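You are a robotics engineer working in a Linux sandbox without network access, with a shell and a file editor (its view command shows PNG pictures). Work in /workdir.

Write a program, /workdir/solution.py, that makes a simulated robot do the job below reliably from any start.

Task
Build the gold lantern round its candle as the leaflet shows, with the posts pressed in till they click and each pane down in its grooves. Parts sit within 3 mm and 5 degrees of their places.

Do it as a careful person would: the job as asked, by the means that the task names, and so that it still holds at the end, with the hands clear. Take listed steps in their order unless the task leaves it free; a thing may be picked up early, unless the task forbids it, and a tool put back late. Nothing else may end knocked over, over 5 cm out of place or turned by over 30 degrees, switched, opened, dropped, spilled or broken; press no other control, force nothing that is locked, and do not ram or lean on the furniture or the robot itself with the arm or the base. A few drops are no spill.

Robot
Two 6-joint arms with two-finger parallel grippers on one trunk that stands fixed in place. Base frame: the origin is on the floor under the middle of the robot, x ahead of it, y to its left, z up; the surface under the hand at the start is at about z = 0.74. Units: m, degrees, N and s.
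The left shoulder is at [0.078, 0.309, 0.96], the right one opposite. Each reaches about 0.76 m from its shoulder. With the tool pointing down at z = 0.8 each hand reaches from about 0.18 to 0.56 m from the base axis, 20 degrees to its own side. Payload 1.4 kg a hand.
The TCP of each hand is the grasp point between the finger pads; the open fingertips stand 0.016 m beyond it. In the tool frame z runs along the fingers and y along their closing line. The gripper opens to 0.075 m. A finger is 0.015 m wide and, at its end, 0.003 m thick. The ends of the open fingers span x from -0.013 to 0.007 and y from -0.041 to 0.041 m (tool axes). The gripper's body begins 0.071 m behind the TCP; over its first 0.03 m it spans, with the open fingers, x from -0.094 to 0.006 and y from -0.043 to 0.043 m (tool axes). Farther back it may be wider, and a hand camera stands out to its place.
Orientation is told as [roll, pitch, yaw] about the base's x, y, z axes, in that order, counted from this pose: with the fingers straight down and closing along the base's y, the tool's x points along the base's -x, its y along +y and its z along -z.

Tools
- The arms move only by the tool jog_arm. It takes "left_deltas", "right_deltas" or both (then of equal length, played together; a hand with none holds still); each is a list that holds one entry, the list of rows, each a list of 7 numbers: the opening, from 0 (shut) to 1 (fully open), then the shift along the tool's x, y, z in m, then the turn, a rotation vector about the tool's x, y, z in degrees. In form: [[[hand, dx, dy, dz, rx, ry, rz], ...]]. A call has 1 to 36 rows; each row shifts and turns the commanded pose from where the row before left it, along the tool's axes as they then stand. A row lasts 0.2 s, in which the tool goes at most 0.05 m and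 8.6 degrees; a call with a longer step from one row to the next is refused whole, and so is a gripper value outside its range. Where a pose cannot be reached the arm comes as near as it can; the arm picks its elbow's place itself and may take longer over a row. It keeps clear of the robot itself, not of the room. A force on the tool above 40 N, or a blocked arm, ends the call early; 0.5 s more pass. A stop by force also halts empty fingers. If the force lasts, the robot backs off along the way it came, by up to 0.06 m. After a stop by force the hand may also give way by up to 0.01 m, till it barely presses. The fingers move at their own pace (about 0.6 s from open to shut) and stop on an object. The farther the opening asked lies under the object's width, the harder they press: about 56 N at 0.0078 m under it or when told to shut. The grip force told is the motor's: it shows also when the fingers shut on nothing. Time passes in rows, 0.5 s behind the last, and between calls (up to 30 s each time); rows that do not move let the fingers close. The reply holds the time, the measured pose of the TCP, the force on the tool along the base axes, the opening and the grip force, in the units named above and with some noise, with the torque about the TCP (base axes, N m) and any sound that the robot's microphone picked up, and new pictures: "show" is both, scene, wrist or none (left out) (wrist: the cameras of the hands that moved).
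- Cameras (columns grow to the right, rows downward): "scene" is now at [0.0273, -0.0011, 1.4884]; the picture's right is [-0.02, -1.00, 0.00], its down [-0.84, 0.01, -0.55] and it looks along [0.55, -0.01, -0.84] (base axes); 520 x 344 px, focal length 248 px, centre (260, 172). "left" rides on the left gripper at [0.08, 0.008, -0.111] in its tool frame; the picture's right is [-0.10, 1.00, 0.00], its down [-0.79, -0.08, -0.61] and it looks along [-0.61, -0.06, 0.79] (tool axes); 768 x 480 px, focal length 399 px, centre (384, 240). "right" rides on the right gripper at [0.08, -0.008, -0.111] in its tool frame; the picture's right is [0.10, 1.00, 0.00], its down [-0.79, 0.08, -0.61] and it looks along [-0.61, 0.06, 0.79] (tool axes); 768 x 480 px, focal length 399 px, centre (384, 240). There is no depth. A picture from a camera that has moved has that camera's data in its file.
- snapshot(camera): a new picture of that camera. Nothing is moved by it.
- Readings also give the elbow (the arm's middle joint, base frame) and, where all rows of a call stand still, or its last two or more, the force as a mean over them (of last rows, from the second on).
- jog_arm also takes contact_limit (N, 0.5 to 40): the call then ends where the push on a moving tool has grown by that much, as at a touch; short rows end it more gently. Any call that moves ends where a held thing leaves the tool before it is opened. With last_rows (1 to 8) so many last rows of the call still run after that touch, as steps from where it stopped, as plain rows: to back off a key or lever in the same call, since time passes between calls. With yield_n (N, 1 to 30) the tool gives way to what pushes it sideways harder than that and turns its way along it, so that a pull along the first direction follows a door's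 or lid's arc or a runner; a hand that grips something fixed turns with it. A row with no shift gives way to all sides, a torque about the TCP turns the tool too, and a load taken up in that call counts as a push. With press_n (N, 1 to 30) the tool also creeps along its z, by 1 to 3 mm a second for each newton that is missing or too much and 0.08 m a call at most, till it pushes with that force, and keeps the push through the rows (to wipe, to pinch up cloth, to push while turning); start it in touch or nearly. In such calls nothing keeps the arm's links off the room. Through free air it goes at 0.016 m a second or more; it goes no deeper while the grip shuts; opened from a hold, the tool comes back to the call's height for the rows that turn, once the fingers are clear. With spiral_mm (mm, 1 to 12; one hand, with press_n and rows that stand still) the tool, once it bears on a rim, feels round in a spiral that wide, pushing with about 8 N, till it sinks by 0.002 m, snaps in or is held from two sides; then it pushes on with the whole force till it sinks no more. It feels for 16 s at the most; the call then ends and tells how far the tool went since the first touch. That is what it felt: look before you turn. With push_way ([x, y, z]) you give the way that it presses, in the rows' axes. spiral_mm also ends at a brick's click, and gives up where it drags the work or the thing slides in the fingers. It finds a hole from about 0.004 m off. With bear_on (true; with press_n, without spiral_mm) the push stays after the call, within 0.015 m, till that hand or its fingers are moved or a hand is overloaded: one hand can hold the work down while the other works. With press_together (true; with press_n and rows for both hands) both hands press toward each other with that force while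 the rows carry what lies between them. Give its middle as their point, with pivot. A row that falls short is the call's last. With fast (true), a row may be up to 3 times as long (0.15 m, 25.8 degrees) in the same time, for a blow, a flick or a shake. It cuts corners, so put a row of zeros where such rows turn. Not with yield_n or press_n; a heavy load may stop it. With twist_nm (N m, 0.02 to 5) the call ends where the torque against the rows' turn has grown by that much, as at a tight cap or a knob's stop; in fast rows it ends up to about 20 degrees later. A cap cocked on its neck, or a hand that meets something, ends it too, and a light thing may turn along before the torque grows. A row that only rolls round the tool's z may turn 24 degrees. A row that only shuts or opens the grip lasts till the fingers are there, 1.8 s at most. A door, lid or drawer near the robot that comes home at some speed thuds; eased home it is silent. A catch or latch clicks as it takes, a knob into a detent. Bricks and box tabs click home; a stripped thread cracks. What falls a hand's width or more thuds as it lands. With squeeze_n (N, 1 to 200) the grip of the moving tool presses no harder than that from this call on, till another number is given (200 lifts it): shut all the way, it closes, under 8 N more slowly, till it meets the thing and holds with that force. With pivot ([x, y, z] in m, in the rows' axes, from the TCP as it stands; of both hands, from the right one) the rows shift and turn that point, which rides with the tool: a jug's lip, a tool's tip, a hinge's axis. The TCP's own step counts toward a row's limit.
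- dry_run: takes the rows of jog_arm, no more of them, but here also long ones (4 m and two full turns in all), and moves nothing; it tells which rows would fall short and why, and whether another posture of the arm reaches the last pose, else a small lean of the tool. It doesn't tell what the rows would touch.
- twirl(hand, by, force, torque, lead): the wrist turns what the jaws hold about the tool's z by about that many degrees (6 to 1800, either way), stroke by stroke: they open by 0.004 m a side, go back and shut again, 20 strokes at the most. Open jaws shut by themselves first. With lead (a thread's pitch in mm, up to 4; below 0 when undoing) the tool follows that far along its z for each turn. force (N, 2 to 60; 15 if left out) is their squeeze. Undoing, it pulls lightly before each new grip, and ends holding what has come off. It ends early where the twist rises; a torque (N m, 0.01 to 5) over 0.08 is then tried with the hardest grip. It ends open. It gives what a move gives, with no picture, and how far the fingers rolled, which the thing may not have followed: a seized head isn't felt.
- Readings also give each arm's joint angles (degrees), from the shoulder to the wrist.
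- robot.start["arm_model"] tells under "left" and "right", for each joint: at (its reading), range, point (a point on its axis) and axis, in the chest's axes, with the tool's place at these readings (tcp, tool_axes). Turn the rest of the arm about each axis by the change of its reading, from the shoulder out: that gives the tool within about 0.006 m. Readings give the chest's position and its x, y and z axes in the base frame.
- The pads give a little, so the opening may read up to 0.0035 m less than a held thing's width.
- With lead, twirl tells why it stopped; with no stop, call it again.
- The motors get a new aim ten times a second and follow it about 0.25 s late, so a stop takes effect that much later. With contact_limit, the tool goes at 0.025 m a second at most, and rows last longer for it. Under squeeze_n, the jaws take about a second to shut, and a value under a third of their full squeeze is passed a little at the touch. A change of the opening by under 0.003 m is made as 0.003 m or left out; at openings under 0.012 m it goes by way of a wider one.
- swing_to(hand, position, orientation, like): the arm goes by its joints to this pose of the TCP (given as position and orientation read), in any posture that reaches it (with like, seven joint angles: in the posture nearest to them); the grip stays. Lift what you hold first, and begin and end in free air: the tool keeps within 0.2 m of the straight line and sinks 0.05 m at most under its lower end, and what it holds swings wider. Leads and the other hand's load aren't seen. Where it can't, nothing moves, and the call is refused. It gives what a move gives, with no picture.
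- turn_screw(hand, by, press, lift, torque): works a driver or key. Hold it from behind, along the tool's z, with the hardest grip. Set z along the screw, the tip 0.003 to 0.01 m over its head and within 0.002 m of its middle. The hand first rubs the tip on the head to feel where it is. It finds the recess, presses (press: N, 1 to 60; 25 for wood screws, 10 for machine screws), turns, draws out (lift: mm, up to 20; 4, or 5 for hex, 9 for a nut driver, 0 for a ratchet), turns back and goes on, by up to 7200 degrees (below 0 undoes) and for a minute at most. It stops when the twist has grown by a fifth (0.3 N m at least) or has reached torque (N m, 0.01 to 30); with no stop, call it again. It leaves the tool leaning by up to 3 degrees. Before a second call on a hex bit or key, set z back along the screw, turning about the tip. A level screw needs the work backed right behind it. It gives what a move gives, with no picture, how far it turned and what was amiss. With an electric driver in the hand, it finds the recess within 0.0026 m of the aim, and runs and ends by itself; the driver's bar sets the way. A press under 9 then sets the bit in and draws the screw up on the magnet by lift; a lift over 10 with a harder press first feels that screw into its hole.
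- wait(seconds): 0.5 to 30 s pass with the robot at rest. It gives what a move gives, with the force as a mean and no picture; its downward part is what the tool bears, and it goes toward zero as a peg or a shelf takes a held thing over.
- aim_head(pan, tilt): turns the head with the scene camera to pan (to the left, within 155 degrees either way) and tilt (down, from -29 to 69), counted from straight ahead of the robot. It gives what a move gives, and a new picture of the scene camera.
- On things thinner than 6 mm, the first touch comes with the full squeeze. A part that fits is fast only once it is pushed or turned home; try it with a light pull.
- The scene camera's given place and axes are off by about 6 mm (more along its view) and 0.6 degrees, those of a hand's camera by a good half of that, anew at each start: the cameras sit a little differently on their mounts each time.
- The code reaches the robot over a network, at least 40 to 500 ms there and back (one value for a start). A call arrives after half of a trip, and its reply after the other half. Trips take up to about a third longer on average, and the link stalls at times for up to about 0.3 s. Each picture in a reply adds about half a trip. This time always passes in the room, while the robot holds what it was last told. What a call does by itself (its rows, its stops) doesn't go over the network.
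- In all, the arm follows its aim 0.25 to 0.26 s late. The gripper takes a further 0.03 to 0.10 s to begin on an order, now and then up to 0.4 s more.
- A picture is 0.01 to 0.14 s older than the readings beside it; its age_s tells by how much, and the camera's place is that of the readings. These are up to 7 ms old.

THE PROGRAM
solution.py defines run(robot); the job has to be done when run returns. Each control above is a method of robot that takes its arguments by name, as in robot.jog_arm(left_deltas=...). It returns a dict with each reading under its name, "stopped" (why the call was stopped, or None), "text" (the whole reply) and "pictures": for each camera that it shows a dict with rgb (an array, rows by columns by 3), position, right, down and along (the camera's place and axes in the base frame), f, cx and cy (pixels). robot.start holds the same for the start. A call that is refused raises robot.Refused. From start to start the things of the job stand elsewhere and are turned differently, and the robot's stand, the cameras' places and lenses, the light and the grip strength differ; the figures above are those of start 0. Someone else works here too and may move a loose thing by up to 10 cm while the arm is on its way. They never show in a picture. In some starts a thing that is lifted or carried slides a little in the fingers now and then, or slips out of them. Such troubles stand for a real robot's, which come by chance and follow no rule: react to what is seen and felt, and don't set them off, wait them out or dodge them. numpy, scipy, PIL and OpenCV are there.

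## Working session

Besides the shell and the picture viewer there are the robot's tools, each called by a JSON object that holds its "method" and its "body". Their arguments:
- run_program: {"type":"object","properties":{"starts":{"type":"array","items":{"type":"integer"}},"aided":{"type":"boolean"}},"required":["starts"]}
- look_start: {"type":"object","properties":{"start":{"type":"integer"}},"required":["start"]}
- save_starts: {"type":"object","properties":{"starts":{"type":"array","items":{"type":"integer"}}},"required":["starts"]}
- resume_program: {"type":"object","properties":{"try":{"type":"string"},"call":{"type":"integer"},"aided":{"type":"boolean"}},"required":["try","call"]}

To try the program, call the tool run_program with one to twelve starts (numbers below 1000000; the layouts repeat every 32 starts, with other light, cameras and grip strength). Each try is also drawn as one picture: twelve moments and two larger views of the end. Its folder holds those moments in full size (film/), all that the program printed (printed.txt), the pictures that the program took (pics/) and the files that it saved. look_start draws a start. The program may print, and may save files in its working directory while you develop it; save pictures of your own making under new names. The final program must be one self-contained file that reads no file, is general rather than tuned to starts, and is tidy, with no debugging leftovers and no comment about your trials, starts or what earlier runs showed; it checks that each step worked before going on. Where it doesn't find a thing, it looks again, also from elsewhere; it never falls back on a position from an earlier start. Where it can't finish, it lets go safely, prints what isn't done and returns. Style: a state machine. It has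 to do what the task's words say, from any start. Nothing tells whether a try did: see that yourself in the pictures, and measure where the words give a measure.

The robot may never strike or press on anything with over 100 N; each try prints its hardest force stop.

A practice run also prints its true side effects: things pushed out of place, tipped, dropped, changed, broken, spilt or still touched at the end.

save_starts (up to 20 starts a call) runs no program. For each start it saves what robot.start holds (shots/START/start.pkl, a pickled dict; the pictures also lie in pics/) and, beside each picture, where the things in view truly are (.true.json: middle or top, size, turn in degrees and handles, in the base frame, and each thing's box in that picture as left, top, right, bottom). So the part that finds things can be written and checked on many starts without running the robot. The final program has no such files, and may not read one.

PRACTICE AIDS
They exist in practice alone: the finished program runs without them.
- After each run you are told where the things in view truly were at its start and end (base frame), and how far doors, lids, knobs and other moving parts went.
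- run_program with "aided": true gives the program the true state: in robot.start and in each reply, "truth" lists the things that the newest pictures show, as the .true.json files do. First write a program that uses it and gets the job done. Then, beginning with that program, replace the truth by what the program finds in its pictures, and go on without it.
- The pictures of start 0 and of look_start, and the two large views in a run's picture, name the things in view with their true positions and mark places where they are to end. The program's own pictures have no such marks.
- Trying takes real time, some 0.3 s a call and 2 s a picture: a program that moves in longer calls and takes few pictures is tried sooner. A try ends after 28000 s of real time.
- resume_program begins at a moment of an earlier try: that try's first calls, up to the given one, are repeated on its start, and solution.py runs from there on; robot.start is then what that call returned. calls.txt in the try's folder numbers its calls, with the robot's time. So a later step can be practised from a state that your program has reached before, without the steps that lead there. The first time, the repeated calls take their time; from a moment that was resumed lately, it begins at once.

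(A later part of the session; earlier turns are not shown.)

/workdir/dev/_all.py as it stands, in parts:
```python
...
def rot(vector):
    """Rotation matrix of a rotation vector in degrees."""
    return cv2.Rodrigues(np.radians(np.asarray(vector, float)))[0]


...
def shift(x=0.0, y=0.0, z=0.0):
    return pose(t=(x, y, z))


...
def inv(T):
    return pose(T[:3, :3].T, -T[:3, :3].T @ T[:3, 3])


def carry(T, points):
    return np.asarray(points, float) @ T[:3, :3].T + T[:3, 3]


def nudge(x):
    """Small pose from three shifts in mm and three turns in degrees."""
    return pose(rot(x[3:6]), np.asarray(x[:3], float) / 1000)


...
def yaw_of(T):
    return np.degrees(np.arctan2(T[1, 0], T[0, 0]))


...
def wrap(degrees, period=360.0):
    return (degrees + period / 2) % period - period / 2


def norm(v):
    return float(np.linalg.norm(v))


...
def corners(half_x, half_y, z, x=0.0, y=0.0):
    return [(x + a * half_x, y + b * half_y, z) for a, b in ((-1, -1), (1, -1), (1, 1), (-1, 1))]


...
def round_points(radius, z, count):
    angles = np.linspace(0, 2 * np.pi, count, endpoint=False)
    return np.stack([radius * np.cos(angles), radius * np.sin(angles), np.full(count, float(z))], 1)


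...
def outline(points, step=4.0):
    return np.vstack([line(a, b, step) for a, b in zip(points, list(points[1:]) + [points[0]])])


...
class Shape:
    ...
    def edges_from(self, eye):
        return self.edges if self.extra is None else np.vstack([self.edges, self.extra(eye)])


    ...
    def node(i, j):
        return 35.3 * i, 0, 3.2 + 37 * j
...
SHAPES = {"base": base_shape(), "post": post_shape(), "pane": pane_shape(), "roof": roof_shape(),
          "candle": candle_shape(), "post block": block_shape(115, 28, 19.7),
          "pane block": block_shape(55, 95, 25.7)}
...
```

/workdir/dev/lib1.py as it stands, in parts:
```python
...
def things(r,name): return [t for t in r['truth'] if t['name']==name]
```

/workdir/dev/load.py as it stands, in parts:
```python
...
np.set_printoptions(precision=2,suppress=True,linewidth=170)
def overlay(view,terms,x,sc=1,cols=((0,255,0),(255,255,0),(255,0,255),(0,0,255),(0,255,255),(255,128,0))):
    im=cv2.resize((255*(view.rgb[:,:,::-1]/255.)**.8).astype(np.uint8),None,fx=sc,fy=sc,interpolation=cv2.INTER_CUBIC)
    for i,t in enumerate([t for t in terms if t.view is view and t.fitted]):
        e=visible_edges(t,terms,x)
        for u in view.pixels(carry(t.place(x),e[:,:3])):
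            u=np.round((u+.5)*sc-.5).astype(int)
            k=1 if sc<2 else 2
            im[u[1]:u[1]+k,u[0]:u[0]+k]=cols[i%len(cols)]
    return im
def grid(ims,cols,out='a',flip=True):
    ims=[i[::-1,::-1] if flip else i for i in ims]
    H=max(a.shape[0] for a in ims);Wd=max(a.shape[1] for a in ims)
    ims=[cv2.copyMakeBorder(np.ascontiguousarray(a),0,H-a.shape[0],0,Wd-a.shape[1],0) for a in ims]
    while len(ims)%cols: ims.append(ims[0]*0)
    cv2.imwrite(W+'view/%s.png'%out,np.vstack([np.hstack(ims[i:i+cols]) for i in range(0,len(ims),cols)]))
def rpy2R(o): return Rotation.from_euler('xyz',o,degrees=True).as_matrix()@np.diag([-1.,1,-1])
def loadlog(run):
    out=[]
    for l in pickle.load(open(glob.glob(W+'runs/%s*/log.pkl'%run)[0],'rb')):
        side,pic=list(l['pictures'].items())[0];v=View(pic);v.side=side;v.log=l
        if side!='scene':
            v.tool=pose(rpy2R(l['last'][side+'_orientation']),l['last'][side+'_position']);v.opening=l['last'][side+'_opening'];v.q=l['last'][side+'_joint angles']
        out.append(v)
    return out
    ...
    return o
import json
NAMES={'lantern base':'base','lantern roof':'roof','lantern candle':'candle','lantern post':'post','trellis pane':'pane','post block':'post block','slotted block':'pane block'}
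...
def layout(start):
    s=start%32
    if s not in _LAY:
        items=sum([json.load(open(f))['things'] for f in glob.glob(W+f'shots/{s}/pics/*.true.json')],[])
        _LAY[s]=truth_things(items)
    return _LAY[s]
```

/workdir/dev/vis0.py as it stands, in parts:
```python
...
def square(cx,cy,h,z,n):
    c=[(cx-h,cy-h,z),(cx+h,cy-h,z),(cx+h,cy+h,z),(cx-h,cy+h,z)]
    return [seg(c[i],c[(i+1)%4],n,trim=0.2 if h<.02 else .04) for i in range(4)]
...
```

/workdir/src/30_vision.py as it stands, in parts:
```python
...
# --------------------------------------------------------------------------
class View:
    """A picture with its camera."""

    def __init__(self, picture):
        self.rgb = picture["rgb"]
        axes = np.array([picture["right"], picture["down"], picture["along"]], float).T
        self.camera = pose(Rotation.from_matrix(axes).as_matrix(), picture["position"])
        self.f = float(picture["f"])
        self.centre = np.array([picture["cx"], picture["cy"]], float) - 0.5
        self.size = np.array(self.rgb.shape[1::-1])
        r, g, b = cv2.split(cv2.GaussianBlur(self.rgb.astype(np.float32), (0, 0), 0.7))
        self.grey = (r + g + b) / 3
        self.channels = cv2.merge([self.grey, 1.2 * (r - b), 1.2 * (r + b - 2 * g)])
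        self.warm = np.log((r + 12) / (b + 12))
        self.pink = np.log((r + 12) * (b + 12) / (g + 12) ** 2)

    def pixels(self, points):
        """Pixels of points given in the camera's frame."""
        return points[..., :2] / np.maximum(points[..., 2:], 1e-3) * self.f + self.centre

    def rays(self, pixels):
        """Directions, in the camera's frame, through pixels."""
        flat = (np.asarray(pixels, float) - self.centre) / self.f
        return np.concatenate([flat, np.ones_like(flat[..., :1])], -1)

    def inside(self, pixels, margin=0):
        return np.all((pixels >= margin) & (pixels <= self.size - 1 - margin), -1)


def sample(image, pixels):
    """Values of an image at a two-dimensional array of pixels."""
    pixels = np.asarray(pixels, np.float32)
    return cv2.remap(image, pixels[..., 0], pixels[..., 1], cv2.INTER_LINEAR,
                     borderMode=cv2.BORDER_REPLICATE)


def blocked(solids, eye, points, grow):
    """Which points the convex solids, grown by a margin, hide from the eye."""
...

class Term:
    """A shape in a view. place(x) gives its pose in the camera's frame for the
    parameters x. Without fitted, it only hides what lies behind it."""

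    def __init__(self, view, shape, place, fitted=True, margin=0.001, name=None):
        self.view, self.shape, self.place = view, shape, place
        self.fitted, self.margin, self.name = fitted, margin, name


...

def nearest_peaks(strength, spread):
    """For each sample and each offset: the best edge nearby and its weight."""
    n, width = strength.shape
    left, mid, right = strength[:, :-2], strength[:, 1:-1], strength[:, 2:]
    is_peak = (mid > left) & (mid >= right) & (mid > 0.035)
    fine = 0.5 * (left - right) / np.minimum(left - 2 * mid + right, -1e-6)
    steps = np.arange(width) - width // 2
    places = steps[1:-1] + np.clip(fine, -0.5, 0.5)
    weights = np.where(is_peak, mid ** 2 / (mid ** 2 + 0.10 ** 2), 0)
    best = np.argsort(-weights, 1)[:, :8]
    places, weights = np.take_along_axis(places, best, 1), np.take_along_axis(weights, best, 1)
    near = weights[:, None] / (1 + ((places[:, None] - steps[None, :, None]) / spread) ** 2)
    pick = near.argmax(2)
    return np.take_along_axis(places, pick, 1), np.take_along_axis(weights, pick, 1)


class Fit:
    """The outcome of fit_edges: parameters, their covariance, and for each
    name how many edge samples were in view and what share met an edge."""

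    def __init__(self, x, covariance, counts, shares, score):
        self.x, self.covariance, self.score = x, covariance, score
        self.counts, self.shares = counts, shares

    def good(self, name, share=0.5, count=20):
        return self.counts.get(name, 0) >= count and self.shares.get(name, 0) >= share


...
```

View /workdir/view/a.png

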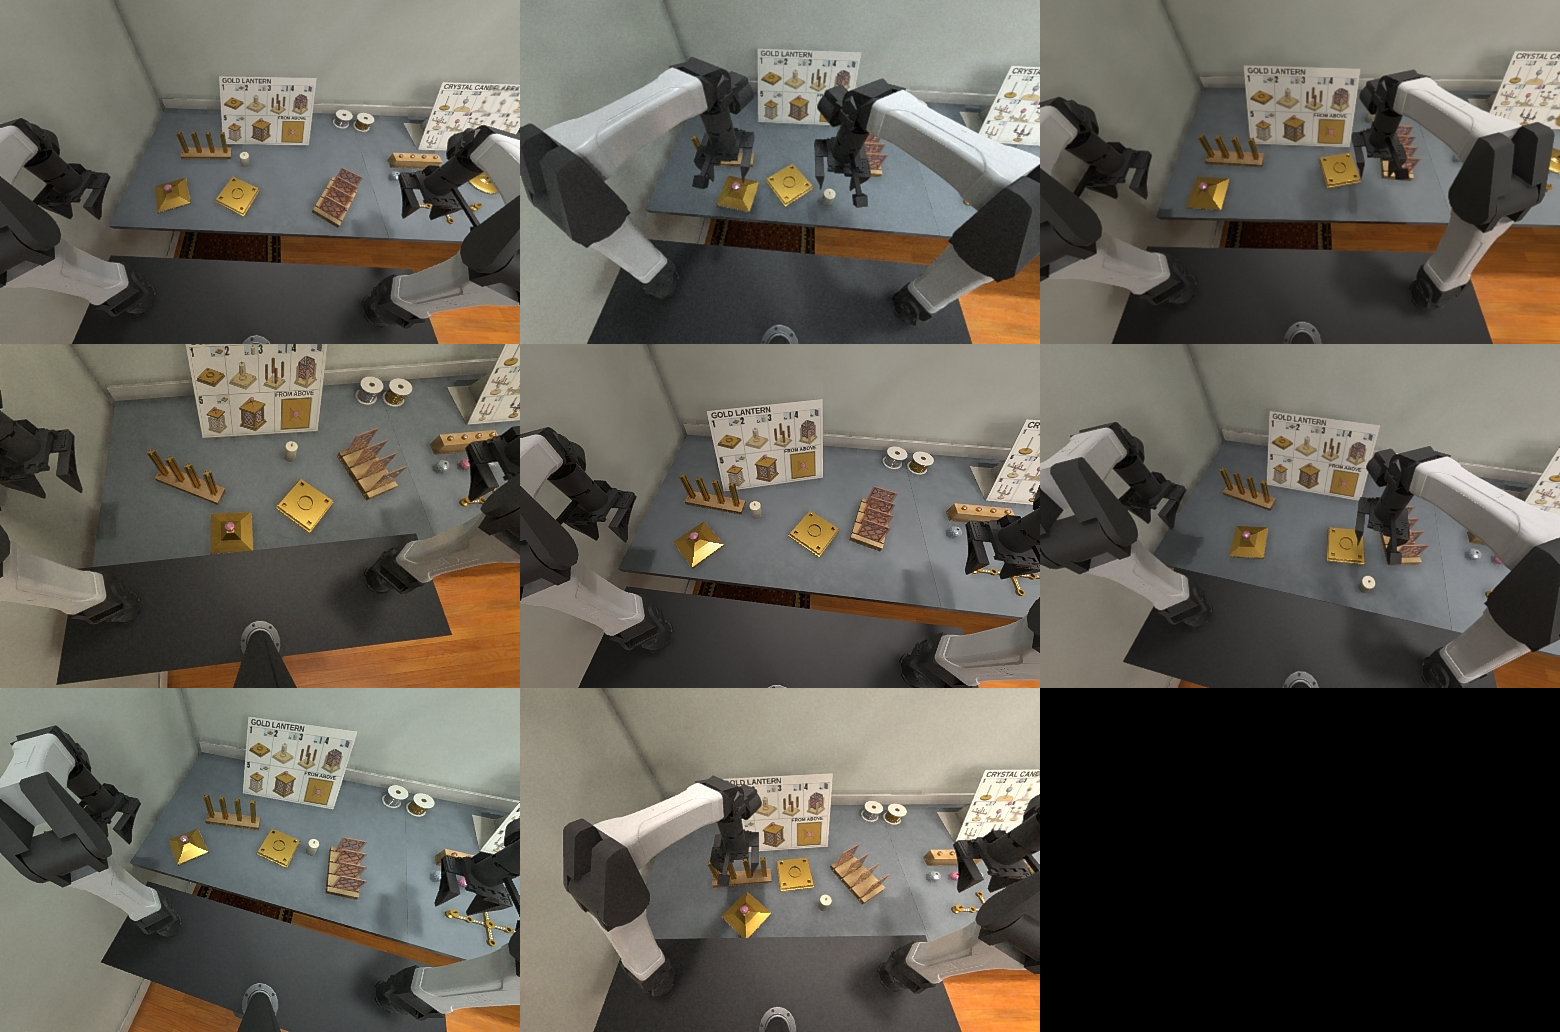

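```bash
cd /workdir; mkdir -p old; cp -r src old/src1; cp dev/load.py old/load1.py
cat > src/00_head.py <<'E'
import itertools

import cv2
import numpy as np
from scipy.sparse.csgraph import dijkstra
from scipy.spatial import ConvexHull
from scipy.spatial.transform import Rotation

TABLE = 0.74

E
cat > src/12_kinematics.py <<'E'
# --------------------------------------------------------------------------
# The arms' kinematics, for many postures at once
# --------------------------------------------------------------------------
SIDES = {"left": 1, "right": -1}
DOWN = pose(np.diag([-1.0, 1, -1]))
JOINT_LOW = np.array([-148, -88, 20, -88, 2, -118.0])
JOINT_HIGH = np.array([173, 118, 175, 88, 178, 118.0])
JOINT_AXES = (2, 1, 1, 1, 0, 2)
UPPER_ARM, FOREARM, ELBOW_OFFSET, WRIST_LINK = 0.264, 0.245, 0.06, 0.074
HAND_TO_TCP = shift(-0.044, 0, -0.1663) @ DOWN


def arm_foot(side):
    return np.array([0.06, 0.3 * SIDES[side], 0.96])


def tool_pose(point, yaw, tilt=0.0):
    """Fingers down, then tilted to point along the heading yaw."""
    return pose(rot(Z * yaw) @ rot(-Y * tilt), point) @ DOWN


def turns(axis, degrees):
    T = np.tile(np.eye(4), (len(degrees), 1, 1))
    a, b = (axis + 1) % 3, (axis + 2) % 3
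    T[:, a, a] = T[:, b, b] = np.cos(np.radians(degrees))
    T[:, b, a] = np.sin(np.radians(degrees))
    T[:, a, b] = -T[:, b, a]
    return T


def arm_frames(side, q):
    """The frames of the six joints and of the tool, for each row of q."""
    s, q = SIDES[side], np.atleast_2d(q)
    angles = (q - [0, 0, 0, 180, 90, 0]) * [-s, 1, 1, 1, s, s]
    links = (pose(t=arm_foot(side)), shift(0.02), shift(z=UPPER_ARM), shift(-ELBOW_OFFSET, 0, FOREARM),
             shift(z=-WRIST_LINK), np.eye(4))
    frames = [np.eye(4)]
    for link, axis, angle in zip(links, JOINT_AXES, angles.T):
        frames.append(frames[-1] @ link @ turns(axis, angle))
    return np.stack(frames[1:] + [frames[-1] @ HAND_TO_TCP], 1)


def joint_angles(side, tools):
    """Joint angles for tool poses; out of reach, those of the stretched arm."""
    s, hands = SIDES[side], np.reshape(tools, (-1, 4, 4)) @ inv(HAND_TO_TCP)
    w = hands[:, :3, 3] - arm_foot(side)
    swing = np.degrees(np.arctan2(w[:, 1], w[:, 0]))
    hands = turns(2, -swing) @ hands
    pitch = np.arctan2(hands[:, 0, 2], hands[:, 2, 2])
    sideways = -np.degrees(np.arcsin(np.clip(hands[:, 1, 2], -1, 1)))
    out = np.hypot(w[:, 0], w[:, 1]) - 0.02 + WRIST_LINK * np.sin(pitch)
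    up = w[:, 2] + WRIST_LINK * np.cos(pitch)
    lower = np.hypot(FOREARM, ELBOW_OFFSET)
    bend = np.arccos(np.clip((out ** 2 + up ** 2 - UPPER_ARM ** 2 - lower ** 2) / (2 * UPPER_ARM * lower), -1, 1))
    shoulder = np.degrees(np.arctan2(out, up) - np.arctan2(lower * np.sin(bend), UPPER_ARM + lower * np.cos(bend)))
    elbow = np.degrees(bend + np.arctan2(ELBOW_OFFSET, FOREARM))
    hands = turns(0, -sideways) @ turns(1, -np.degrees(pitch)) @ hands
    roll = np.degrees(np.arctan2(hands[:, 1, 0], hands[:, 0, 0]))
    wrist = wrap(np.degrees(pitch) - shoulder - elbow + 180)
    return np.stack([-s * swing, shoulder, elbow, wrist, 90 + s * sideways, s * roll], 1)


def joint_room(q):
    """Degrees left to the nearest joint limit."""
    return np.minimum(q - JOINT_LOW, JOINT_HIGH - q).min(-1)


def weight_torques(frames):
    """Roughly what the arm's own weight asks of each joint, in N m."""
    places = frames[:, :, :3, 3]
    masses = ((1, 1.0, (places[:, 1] + places[:, 2]) / 2), (2, 1.0, (places[:, 2] + places[:, 3]) / 2),
              (3, 0.45, places[:, 4]), (5, 0.9, places[:, 5] - 0.056 * frames[:, 5, :3, 2]))
    torques = np.zeros((len(frames), 6))
    for joint, axis in enumerate(JOINT_AXES):
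        lever = sum(mass * (at - places[:, joint]) for link, mass, at in masses if link >= joint)
        torques[:, joint] = (frames[:, joint, :3, axis] * np.cross(lever, -9.8 * Z)).sum(1)
    return torques


E
cat > src/28_belief.py <<'E'
# --------------------------------------------------------------------------
# What is believed about the places of cameras, hands and things
# --------------------------------------------------------------------------
def doubt(across, up, tilt, yaw):
    """Standard deviations, in mm and degrees, of a nudge."""
    return np.array([across, across, up, tilt, tilt, yaw], float)


class Belief:
    """All estimated values, with their joint covariance."""

    def __init__(self):
        self.x, self.covariance = np.zeros(0), np.zeros((0, 0))

    def add(self, sigma):
        slots = slice(len(self.x), len(self.x) + len(sigma))
        self.x = np.pad(self.x, (0, len(sigma)))
        self.covariance = np.pad(self.covariance, (0, len(sigma)))
        self.loosen(slots, sigma)
        return slots

    def loosen(self, slots, sigma, keep=1.0):
        """Keep a part of what is known of some values, and add doubt."""
        self.x[slots] *= keep
        self.covariance[slots] *= keep
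        self.covariance[:, slots] *= keep
        self.covariance[slots, slots] += np.diag(np.square(sigma))

    def expect_small(self, slope, sigma):
        """Take it that slope @ x is zero, give or take sigma."""
        cross = self.covariance @ slope.T
        self.covariance -= cross @ np.linalg.solve(slope @ cross + sigma ** 2 * np.eye(len(slope)), cross.T)

    def save(self):
        return self.x.copy(), self.covariance.copy()

    def restore(self, saved):
        self.x, self.covariance = saved[0].copy(), saved[1].copy()


class Node:
    """Something whose pose, relative to a parent or to the room, is estimated."""

    def __init__(self, belief, sigma, local=np.eye(4)):
        self.belief, self.slots = belief, belief.add(sigma)
        self.parent, self.local = None, local

    def relative(self, x):
        return self.local @ nudge(x)

    def pose(self):
        T = self.relative(self.belief.x[self.slots])
        return T if self.parent is None else self.parent.pose() @ T

    def point(self):
        return self.pose()[:3, 3]

    def slope(self):
        """The twist (m, radians, about the room's origin) for a unit change of each value."""
        x = self.belief.x[self.slots]
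        above = np.eye(4) if self.parent is None else self.parent.pose()
        slope = np.zeros((6, len(self.belief.x))) if self.parent is None else self.parent.slope()
        back = inv(above @ self.relative(x))
        for k, step in enumerate(np.eye(len(x)) * 1e-4):
            D = (above @ self.relative(x + step) @ back - np.eye(4)) * 1e4
            slope[:, self.slots.start + k] = [*D[:3, 3], D[2, 1], D[0, 2], D[1, 0]]
        return slope

    def loosen(self, sigma):
        self.belief.loosen(self.slots, sigma)

    def put(self, parent, local, sigma):
        """Begin anew from this pose."""
        self.parent, self.local = parent, local
        self.belief.loosen(self.slots, sigma, keep=0.0)


class Thing(Node):
    def __init__(self, belief, kind, shape=None):
        super().__init__(belief, np.zeros(6))
        self.kind, self.shape = kind, shape or SHAPES[kind]
        self.known = False

    def put(self, parent, local, sigma):
        super().put(parent, local, sigma)
        self.known = True

    def placed(self):
        return self.known and (not isinstance(self.parent, Thing) or self.parent.placed())


E
python3 - <<'E'
s=open('/workdir/src/30_vision.py').read()
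a=s[:s.index('class View:')]
new=a+'''class View:
    """A picture, and the node that stands for its camera."""

    def __init__(self, picture, camera, noise=1.5):
        self.camera, self.noise = camera, noise
        self.f = float(picture["f"])
        self.centre = np.array([picture["cx"], picture["cy"]], float) - 0.5
        self.size = np.array(picture["rgb"].shape[1::-1])
        r, g, b = cv2.split(cv2.GaussianBlur(picture["rgb"].astype(np.float32), (0, 0), 0.7))
        grey = (r + g + b) / 3
        self.channels = cv2.merge([grey, 1.2 * (r - b), 1.2 * (r + b - 2 * g)])
        r, g, b = np.log(r + 12), np.log(g + 12), np.log(b + 12)
        self.tints = cv2.merge([r - b, r + b - 2 * g, np.log(grey + 12)])

    def pixels(self, points):
        """Pixels of points given in the camera's frame."""
        return points[..., :2] / np.maximum(points[..., 2:], 1e-3) * self.f + self.centre

    def rays(self, pixels):
        """Directions, in the camera's frame, through pixels."""
        flat = (np.asarray(pixels, float) - self.centre) / self.f
        return np.concatenate([flat, np.ones_like(flat[..., :1])], -1)

    def inside(self, pixels, margin=0):
        return np.all((pixels >= margin) & (pixels <= self.size - 1 - margin), -1)


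def camera_pose(picture):
    axes = np.array([picture["right"], picture["down"], picture["along"]], float).T
    return pose(Rotation.from_matrix(axes).as_matrix(), picture["position"])


'''
new+=s[s.index('def sample('):s.index('class Term:')]
new+='''def hidden_by(screens, eye, points):
    """Which points are hidden by screens, each a shape, its pose and a margin."""
    hidden = np.zeros(len(points), bool)
    for shape, T, margin in screens:
        back = inv(T)
        hidden[~hidden] = blocked(shape.solids, carry(back, eye), carry(back, points[~hidden]), margin)
    return hidden


def visible_edges(view, things, screens):
    """The edge samples that a view should show, no closer than three pixels:
    their points and directions in the room, and the numbers of their things."""
    camera = view.camera.pose()
    eye, back = camera[:3, 3], inv(camera)
    poses = [thing.pose() for thing in things]
    found = [np.zeros((0, 7))]
    for number, (thing, T) in enumerate(zip(things, poses)):
        own_eye = carry(inv(T), eye)
        edges = thing.shape.edges_from(own_eye)
        seen = carry(back @ T, edges[:, :3])
        edges = edges[(seen[:, 2] > 0.02) & view.inside(view.pixels(seen), 3)]
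        edges = edges[~blocked(thing.shape.solids, own_eye, edges[:, :3], -0.0003)]
        found.append(np.c_[carry(T, edges[:, :3]), edges[:, 3:] @ T[:3, :3].T, np.full(len(edges), number)])
    found = np.vstack(found)
    found = found[~hidden_by(screens, eye, found[:, :3])]
    for number, (thing, T) in enumerate(zip(things, poses)):
        found = found[(found[:, 6] == number) | ~hidden_by([(thing.shape, T, -0.0002)], eye, found[:, :3])]
    cells = view.pixels(carry(back, found[:, :3])) // 3
    found = found[np.sort(np.unique(cells @ [1, 1000], return_index=True)[1])]
    return found[:, :3], found[:, 3:6], found[:, 6].astype(int)


class Samples:
    """A view's edge samples: pixels, normals, and how far each moves along its
    normal for a unit change of each estimated value."""

    def __init__(self, view, things, screens, slopes):
        points, ways, self.numbers = visible_edges(view, things, screens)
        camera = view.camera.pose()
        seen = carry(inv(camera), points)
        self.view, self.pixels = view, view.pixels(seen)
        along = view.pixels(seen + ways @ camera[:3, :3] * 1e-4) - self.pixels
        self.normals = along[:, ::-1] * [1, -1] / (np.linalg.norm(along, axis=1)[:, None] + 1e-9)
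        push = np.c_[self.normals, -(self.normals * seen[:, :2]).sum(1) / seen[:, 2]] * view.f / seen[:, 2:]
        push = push @ camera[:3, :3].T
        wrench = np.c_[push, np.cross(points, push)]
        self.slope, self.signs = -wrench @ slopes[view.camera], np.zeros(len(points))
        for number in np.unique(self.numbers):
            own, thing = self.numbers == number, things[number]
            self.slope[own] += wrench[own] @ slopes[thing]
            if thing.shape.warm:
                behind = [carry(camera, view.rays(self.pixels[own] + self.normals[own] * k) * (seen[own, 2:] + 0.3))
                          for k in (-2, 2)]
                covered = [hidden_by([(thing.shape, thing.pose(), 0)], camera[:3, 3], far) for far in behind]
                self.signs[own] = covered[0] * 1.0 - covered[1]

    def profiles(self, reach):
        """Edge strength along each normal. A sign tells that the colour gets less
        warm along the normal, as it does from gold to the background."""
        steps = np.arange(-reach - 1, reach + 2)
        track = self.pixels[:, None] + self.normals[:, None] * steps[None, :, None]
        along = self.normals[:, None, ::-1] * [1.5, -1.5]
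        values = sum(sample(self.view.channels, track + along * k) for k in (-1, 0, 1)) / 3
        change = values[:, 2:] - values[:, :-2]
        size = np.linalg.norm(change, axis=2)
        agree = -change[..., 1] / (size + 1e-6) * self.signs[:, None]
        strength = size / (cv2.blur(values[..., 0], (9, 1))[:, 1:-1] + 25)
        strength *= np.where(self.signs[:, None] != 0, np.clip(0.55 + agree, 0.15, 1.3), 1)
        return strength * self.view.inside(track[:, 1:-1], 1)


'''
new+=s[s.index('def nearest_peaks('):s.index('class Fit:')]
new+='''def best_step(J, strength, noise, used, tries, spreads):
    """The step, in standard deviations, that lays the samples on the strongest
    edges, tried from many random beginnings. used is the step already taken."""
    reach, size, rows = strength.shape[1] // 2, J.shape[1], np.arange(len(J))
    outer = (J[:, :, None] * J[:, None, :]).reshape(len(J), -1)
    steps = np.random.default_rng(0).normal(size=(tries, size)) - used
    steps *= np.minimum(1, 0.6 * reach / (np.sqrt(((steps @ J.T) ** 2).mean(1)) + 1e-9))[:, None]
    steps[0] = 0
    for spread in spreads:
        places, weights = nearest_peaks(strength, spread)
        for _ in range(4):
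            at = steps @ J.T
            index = np.clip(np.rint(at).astype(int) + reach, 0, 2 * reach)
            aim, weight = places[rows, index], weights[rows, index]
            near = 1 / (1 + ((aim - at) / spread) ** 2)
            trust = weight * near ** 2 / noise ** 2
            H = (trust @ outer).reshape(-1, size, size) + np.eye(size)
            steps = np.linalg.solve(H, ((trust * aim) @ J - used)[..., None])[..., 0]
        scores = (weight * near).sum(1) - ((used + steps) ** 2).sum(1)
        order = np.argsort(-scores)
        steps, best = steps[order[:len(order) // 3 + 1]], order[0]
    return steps[0], H[best], (np.abs(aim - at)[best] < 1.3) & (weight[best] > 0.2)


class Fit:
    """For each thing, which of its edge samples in view met an edge."""

    def __init__(self, met):
        self.met = met

    def count(self, thing):
        return len(self.met.get(thing, ()))

    def share(self, *things):
        met = np.concatenate([self.met.get(thing, ()) for thing in things or self.met] + [()])
        return float(met.mean()) if len(met) else 0.0


def fit_edges(belief, views, things, screens):
    """Change the belief so that the things' edges lie on those in the pictures.
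    screens() gives what else hides them."""
    prior = belief.x.copy()
    values, vectors = np.linalg.eigh(belief.covariance)
    root = vectors * np.sqrt(np.maximum(values, 0))
    used = np.zeros(len(prior))
    slopes = {node: node.slope() @ root for node in things + [view.camera for view in views]}
    for stage, spreads in enumerate(((5, 3, 1.5), (2, 1.2), (1.0,))):
        groups = [Samples(view, things, screens(), slopes) for view in views]
        groups = [group for group in groups if len(group.pixels)]
        if not groups:
            return Fit({})
        J = np.vstack([group.slope for group in groups])
        ways = np.linalg.eigh(J.T @ J)[1][:, ::-1]
        effects = np.abs(J @ ways).max(0)
        reach, tries, keep = 6, 1, effects >= min(0.03, effects.max())
        if stage == 0:
            range_px = np.percentile(np.linalg.norm(J, axis=1), 90)
            reach, tries = int(np.clip(3 * range_px + 3, 6, 60)), int(np.clip(3 * range_px ** 2, 12, 400))
            keep = effects >= min(max(0.7, np.sort(effects)[-min(18, len(effects))]), effects.max())
        ways = ways[:, keep]
        strength = np.vstack([group.profiles(reach) for group in groups])
        noise = np.concatenate([np.full(len(group.pixels), group.view.noise) for group in groups])
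        step, H, met = best_step(J @ ways, strength, noise, used @ ways, tries, spreads)
        used += ways @ step
        belief.x = prior + root @ used
    learnt = root @ ways
    belief.covariance = belief.covariance - learnt @ (np.eye(len(H)) - np.linalg.inv(H)) @ learnt.T
    numbers = np.concatenate([group.numbers for group in groups])
    return Fit({thing: met[numbers == number] for number, thing in enumerate(things)})


'''
open('/workdir/src/30_vision.py','w').write(new)
E
cat > src/32_search.py <<'E'
# --------------------------------------------------------------------------
# Searching the whole table for a thing by its colours
# --------------------------------------------------------------------------
CELL = 0.004
SEARCH_X, SEARCH_Y = np.arange(0.05, 0.98, CELL), np.arange(-0.74, 0.74, CELL)


def ramp(values, zero, one):
    return np.clip((values - zero) / (one - zero), 0, 1)


def colour_maps(view):
    """How gold, wooden, pink or cream each pixel is, judged against the table."""
    spots = np.array([(x, y, TABLE) for x in np.arange(0.26, 0.62, 0.01) for y in np.arange(-0.4, 0.4, 0.01)])
    pixels = view.pixels(carry(inv(view.camera.pose()), spots))
    pixels = pixels[view.inside(pixels)]
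    tints = sample(view.tints, pixels[None])[0] if len(pixels) > 50 else view.tints[::9, ::9].reshape(-1, 3)
    tints = tints[tints[:, 2] >= np.percentile(tints[:, 2], 90) - 0.9]
    table = np.median(tints[tints[:, 0] <= np.median(tints[:, 0])], 0)
    warm, rosy, light = cv2.split(view.tints - table)
    gold = ramp(rosy, -0.15, -0.3) * ramp(warm, 0.35, 0.6)
    pink = ramp(rosy, 0.0, 0.08) * ramp(warm, 0.12, 0.28)
    wood = ramp(warm, 0.28, 0.42) * (1 - gold) * (1 - pink)
    cream = ramp(light, 0.15, 0.4) * ramp(warm, 0.08, 0.16) * ramp(warm, 0.5, 0.35)
    return {"gold": gold, "pink": pink, "wood": wood, "cream": cream, "tinted": ramp(warm, 0.15, 0.35)}


def lattice(xs, ys, zs):
    return np.array(list(itertools.product(xs, ys, zs)), float)


def border(half_x, half_y, z):
    return outline(corners(half_x, half_y, z), min(half_x, half_y) / 2)[:, :3] * 1000


def colour_pattern(kind):
    """Groups of points (mm) on and round a thing, each with a colour and a
    weight, which is negative where that colour should not be."""
    ball = lattice((-6, 6), (-6, 6), (58,))
    if kind == "base":
        return [("gold", 0.5, border(56, 56, 20)), ("gold", 0.5, lattice((-30, 0, 30), (-30, 0, 30), (20,))),
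                ("gold", -0.7, border(78, 78, 10)), ("pink", -1.0, ball)]
    if kind == "roof":
        return [("gold", 0.6, border(54, 54, 12)), ("pink", 0.4, ball), ("gold", -0.7, border(74, 74, 5))]
    if kind == "candle":
        return [("cream", 1.0, np.vstack([round_points(11, z, 6) for z in (40, 60)])),
                ("cream", -1.0, round_points(45, 40, 16))]
    if kind == "post":
        return [("gold", 1.0, lattice((0,), (0,), range(0, 121, 12))),
                ("gold", -0.9, lattice((-20, 20), (-20, 20), range(0, 121, 24)))]
    if kind == "pane":
        return [("pink", 1.0, lattice((-30, -10, 10, 30), (0,), range(12, 110, 19))),
                ("tinted", -0.7, lattice((-55, 55), (0,), range(0, 121, 24))),
                ("tinted", -0.3, lattice((-30, 0, 30), (0,), (-12, 130)))]
    half_x, half_y, height = {"post block": (115, 28, 20), "pane block": (55, 95, 26)}[kind]
    return [("tinted", 0.5, border(half_x - 8, half_y - 8, height)),
            ("wood", 0.5, border(half_x - 8, half_y - 8, height)),
            ("wood", -0.7, border(half_x + 12, half_y + 12, height / 2))]


def colour_search(view, pattern, yaws, count):
    """The likeliest places on the table for a pattern: (score, x, y, yaw)."""
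    maps, back, layers = colour_maps(view), inv(view.camera.pose()), {}
    grid = np.stack(np.meshgrid(SEARCH_X, SEARCH_Y, [TABLE], indexing="ij"), -1)[:, :, 0]
    pad = int(0.15 / CELL)
    rows, columns = len(SEARCH_X) - 2 * pad, len(SEARCH_Y) - 2 * pad
    scores = np.zeros((len(yaws), rows, columns), np.float32)
    for colour, weight, points in pattern:
        for point in points:
            key = colour, round(point[2] / 5) * 0.005
            if key not in layers:
                pixels = view.pixels(carry(back, grid + Z * key[1]))
                layers[key] = (sample(maps[colour], pixels) * view.inside(pixels)).astype(np.float32)
            for score, yaw in zip(scores, yaws):
                i, j = np.clip(np.rint((rot(Z * yaw) @ point)[:2] / 1000 / CELL).astype(int), -pad, pad) + pad
                score += layers[key][i:i + rows, j:j + columns] * (weight / len(points))
    found = []
    for _ in range(count):
        k, i, j = np.unravel_index(scores.argmax(), scores.shape)
        found.append((float(scores[k, i, j]), SEARCH_X[i + pad], SEARCH_Y[j + pad], yaws[k]))
        scores[:, max(i - 10, 0):i + 11, max(j - 10, 0):j + 11] = -1
    return found


E
python3 - <<'E'
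s=open('/workdir/dev/load.py').read()
a=s[:s.index('def overlay')]+s[s.index('def grid'):s.index('def loadlog')]+s[s.index('import json'):]
a+='''
def shot(s): return pickle.load(open(W+f'shots/{s}/start.pkl','rb'))
'''
open('/workdir/dev/load.py','w').write(a)
E
cat > dev/s2.py <<'E'
from load import *
def moved(pattern,T,scale): return [(c,w*scale,carry(T,p/1000)*1000) for c,w,p in pattern]
for s in range(32):
    d=shot(s);b=Belief();cam=Node(b,doubt(5,8,.6,.6),camera_pose(d['pictures']['scene']));v=View(d['pictures']['scene'],cam)
    tr=dict(layout(s));o='%2d'%s;t=time.time()
    for k,per in(('base',90),('roof',90),('candle',1),('post block',180),('pane block',180)):
        p=colour_pattern(k)
        if k=='post block': p=moved(p,np.eye(4),.5)+sum([moved(colour_pattern('post')[:1],shift(x,0,.02),.5/4) for x in(-.09,-.03,.03,.09)],[])
        if k=='pane block': p=moved(p,np.eye(4),.5)+sum([moved(colour_pattern('pane')[:1],shift(0,x,.006),.5/4) for x in(-.075,-.025,.025,.075)],[])
        f=colour_search(v,p,np.arange(0,per,6),3)
        if k in tr: o+=' | %.2f %.2f %3d %3d'%(f[0][0],f[1][0],1000*norm(np.array(f[0][1:3])-tr[k][:2,3]),wrap(f[0][3]-yaw_of(tr[k]),per))
        else: o+=' | %.2f %.2f   ?   ?'%(f[0][0],f[1][0])
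    print(o,round(time.time()-t,1))
E
cd dev; python3 s2.py
```

```text
 0 | 0.87 0.73   3  -2 | 1.00 0.48   8   0 | 1.00 0.84  14   0 | 0.94 0.67   ?   ? | 0.67 0.52  22  -6 0.5
 1 | 1.00 0.73  17   2 | 0.95 0.60  12   2 | 0.92 0.70  11   0 | 0.88 0.61   ?   ? | 0.88 0.72  12   3 0.5
 2 | 1.00 0.73  10   1 | 0.94 0.59   7   0 | 0.96 0.73   4   0 | 0.89 0.64   ?   ? | 0.83 0.67   4  -3 0.6
 3 | 1.00 0.79  10   2 | 0.99 0.60   9   0 | 1.00 0.83   4   0 | 0.90 0.66   3  -2 | 0.50 0.39  15  -1 0.6
 4 | 0.98 0.67   8   2 | 0.88 0.59  17   2 | 0.88 0.67  10   0 | 0.56 0.53   8   3 | 0.89 0.73   4   0 0.5
 5 | 1.00 0.74   4  -4 | 0.97 0.60  10   2 | 0.96 0.58  19   0 | 0.58 0.56 221  21 | 0.62 0.55 541  84 0.6
 6 | 1.00 0.65  21  -4 | 0.87 0.60  18  -3 | 0.90 0.81 405   0 | 0.91 0.67  18   2 | 0.53 0.43  15   8 0.6
 7 | 0.87 0.66   4  -5 | 0.93 0.52   6  -5 | 0.99 0.71  10   0 | 0.87 0.65   4  -1 | 0.61 0.49   5  -4 0.6
 8 | 0.97 0.75   5  -5 | 0.98 0.54  12   2 | 0.96 0.80   7   0 | 0.87 0.65  10   2 | 0.82 0.63  10   2 0.6
 9 | 0.98 0.72  22   0 | 0.96 0.60  21  -3 | 0.80 0.77 617   0 | 0.88 0.64  21  -3 | 0.62 0.58 557 -80 0.6
10 | 0.74 0.73  26  15 | 1.00 0.47   8  -7 | 0.96 0.86   5   0 | 0.56 0.51   8   3 | 0.76 0.59   8  -1 0.6
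11 | 1.00 0.56  17   3 | 0.72 0.60  13  -2 | 1.00 0.94   8   0 | 0.83 0.66  12   3 | 0.74 0.55  16  -4 0.6
12 | 1.00 0.68  15  -3 | 0.91 0.60  10   4 | 1.00 0.70   9   0 | 0.79 0.64  10  -2 | 0.76 0.61   9  -4 0.6
13 | 1.00 0.77   8  -3 | 0.98 0.60   8  -3 | 0.96 0.78   9   0 | 0.90 0.67   7  -1 | 0.65 0.46   3   0 0.8
14 | 0.99 0.76  12   0 | 0.89 0.60   5  -4 | 0.99 0.74   5   0 | 0.52 0.50 366 -89 | 0.76 0.60   8   0 0.6
15 | 1.00 0.69   4  -4 | 0.93 0.59   5   6 | 1.00 0.79  12   0 | 0.89 0.65   7   1 | 0.59 0.45  10   0 0.7
16 | 1.00 0.74   8   0 | 1.00 0.58   5   1 | 0.98 0.86  12   0 | 0.57 0.57 260  11 | 0.53 0.48  14  -4 0.6
17 | 1.00 0.74  14   2 | 0.89 0.60   3  -1 | 0.93 0.93 214   0 | 0.92 0.66   4  -1 | 0.87 0.73  20  -1 0.6
18 | 1.00 0.75  16   2 | 0.60 0.45 273 -34 | 0.99 0.79   7   0 | 0.53 0.49 415  38 | 0.36 0.31 275  74 0.6
19 | 0.97 0.62  11   1 | 0.76 0.58  19   2 | 0.98 0.77  20   0 | 0.52 0.47 303  54 | 0.62 0.43  16  -2 0.6
20 | 1.00 0.73   9  -2 | 1.00 0.58   4  -1 | 1.00 0.81  14   0 | 0.57 0.57 252  12 | 0.73 0.55   9   2 0.6
21 | 0.94 0.74   7   0 | 0.99 0.52   4  -3 | 1.00 0.75   9   0 | 0.87 0.65   5  -2 | 0.39 0.34  18 -14 0.6
22 | 0.97 0.76  27   2 | 0.58 0.56 419 -10 | 0.99 0.72  15   0 | 0.51 0.49  20   1 | 0.80 0.65  16  -4 0.6
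23 | 0.99 0.73   5   0 | 1.00 0.59   4   0 | 0.96 0.78  13   0 | 0.90 0.64   4   4 | 0.77 0.57   8   3 0.6
24 | 0.99 0.77   8   4 | 0.98 0.59   3  -2 | 0.88 0.74   8   0 | 0.89 0.65   2   1 | 0.86 0.72   7  -1 0.6
25 | 0.99 0.79   4   5 | 0.84 0.59   3   4 | 0.97 0.81   8   0 | 0.89 0.63   ?   ? | 0.84 0.68   4  -4 0.6
26 | 0.98 0.77   8   3 | 0.97 0.57  10  -1 | 0.96 0.79  20   0 | 0.89 0.65  10   1 | 0.78 0.62  16   1 0.6
27 | 1.00 0.68  16   2 | 1.00 0.60  16   2 | 0.97 0.80   7   0 | 0.89 0.65  20   3 | 0.86 0.70   6  -2 0.6
28 | 0.83 0.76   8   2 | 0.98 0.47   0   3 | 0.95 0.89   9   0 | 0.92 0.67   ?   ? | 0.78 0.58  12   0 0.6
29 | 1.00 0.72  12  -1 | 0.99 0.60   9   0 | 0.91 0.73  12   0 | 0.79 0.78  10   2 | 0.56 0.37  14  -1 0.6
30 | 1.00 0.76  14   2 | 0.95 0.60   4  -4 | 1.00 0.79  26   0 | 0.90 0.66  10   0 | 0.85 0.69  19  -1 0.6
31 | 0.94 0.69   7  -6 | 0.99 0.52   5   2 | 0.97 0.79  18   0 | 0.88 0.65   7  -1 | 0.70 0.58  14  -3 0.6
```

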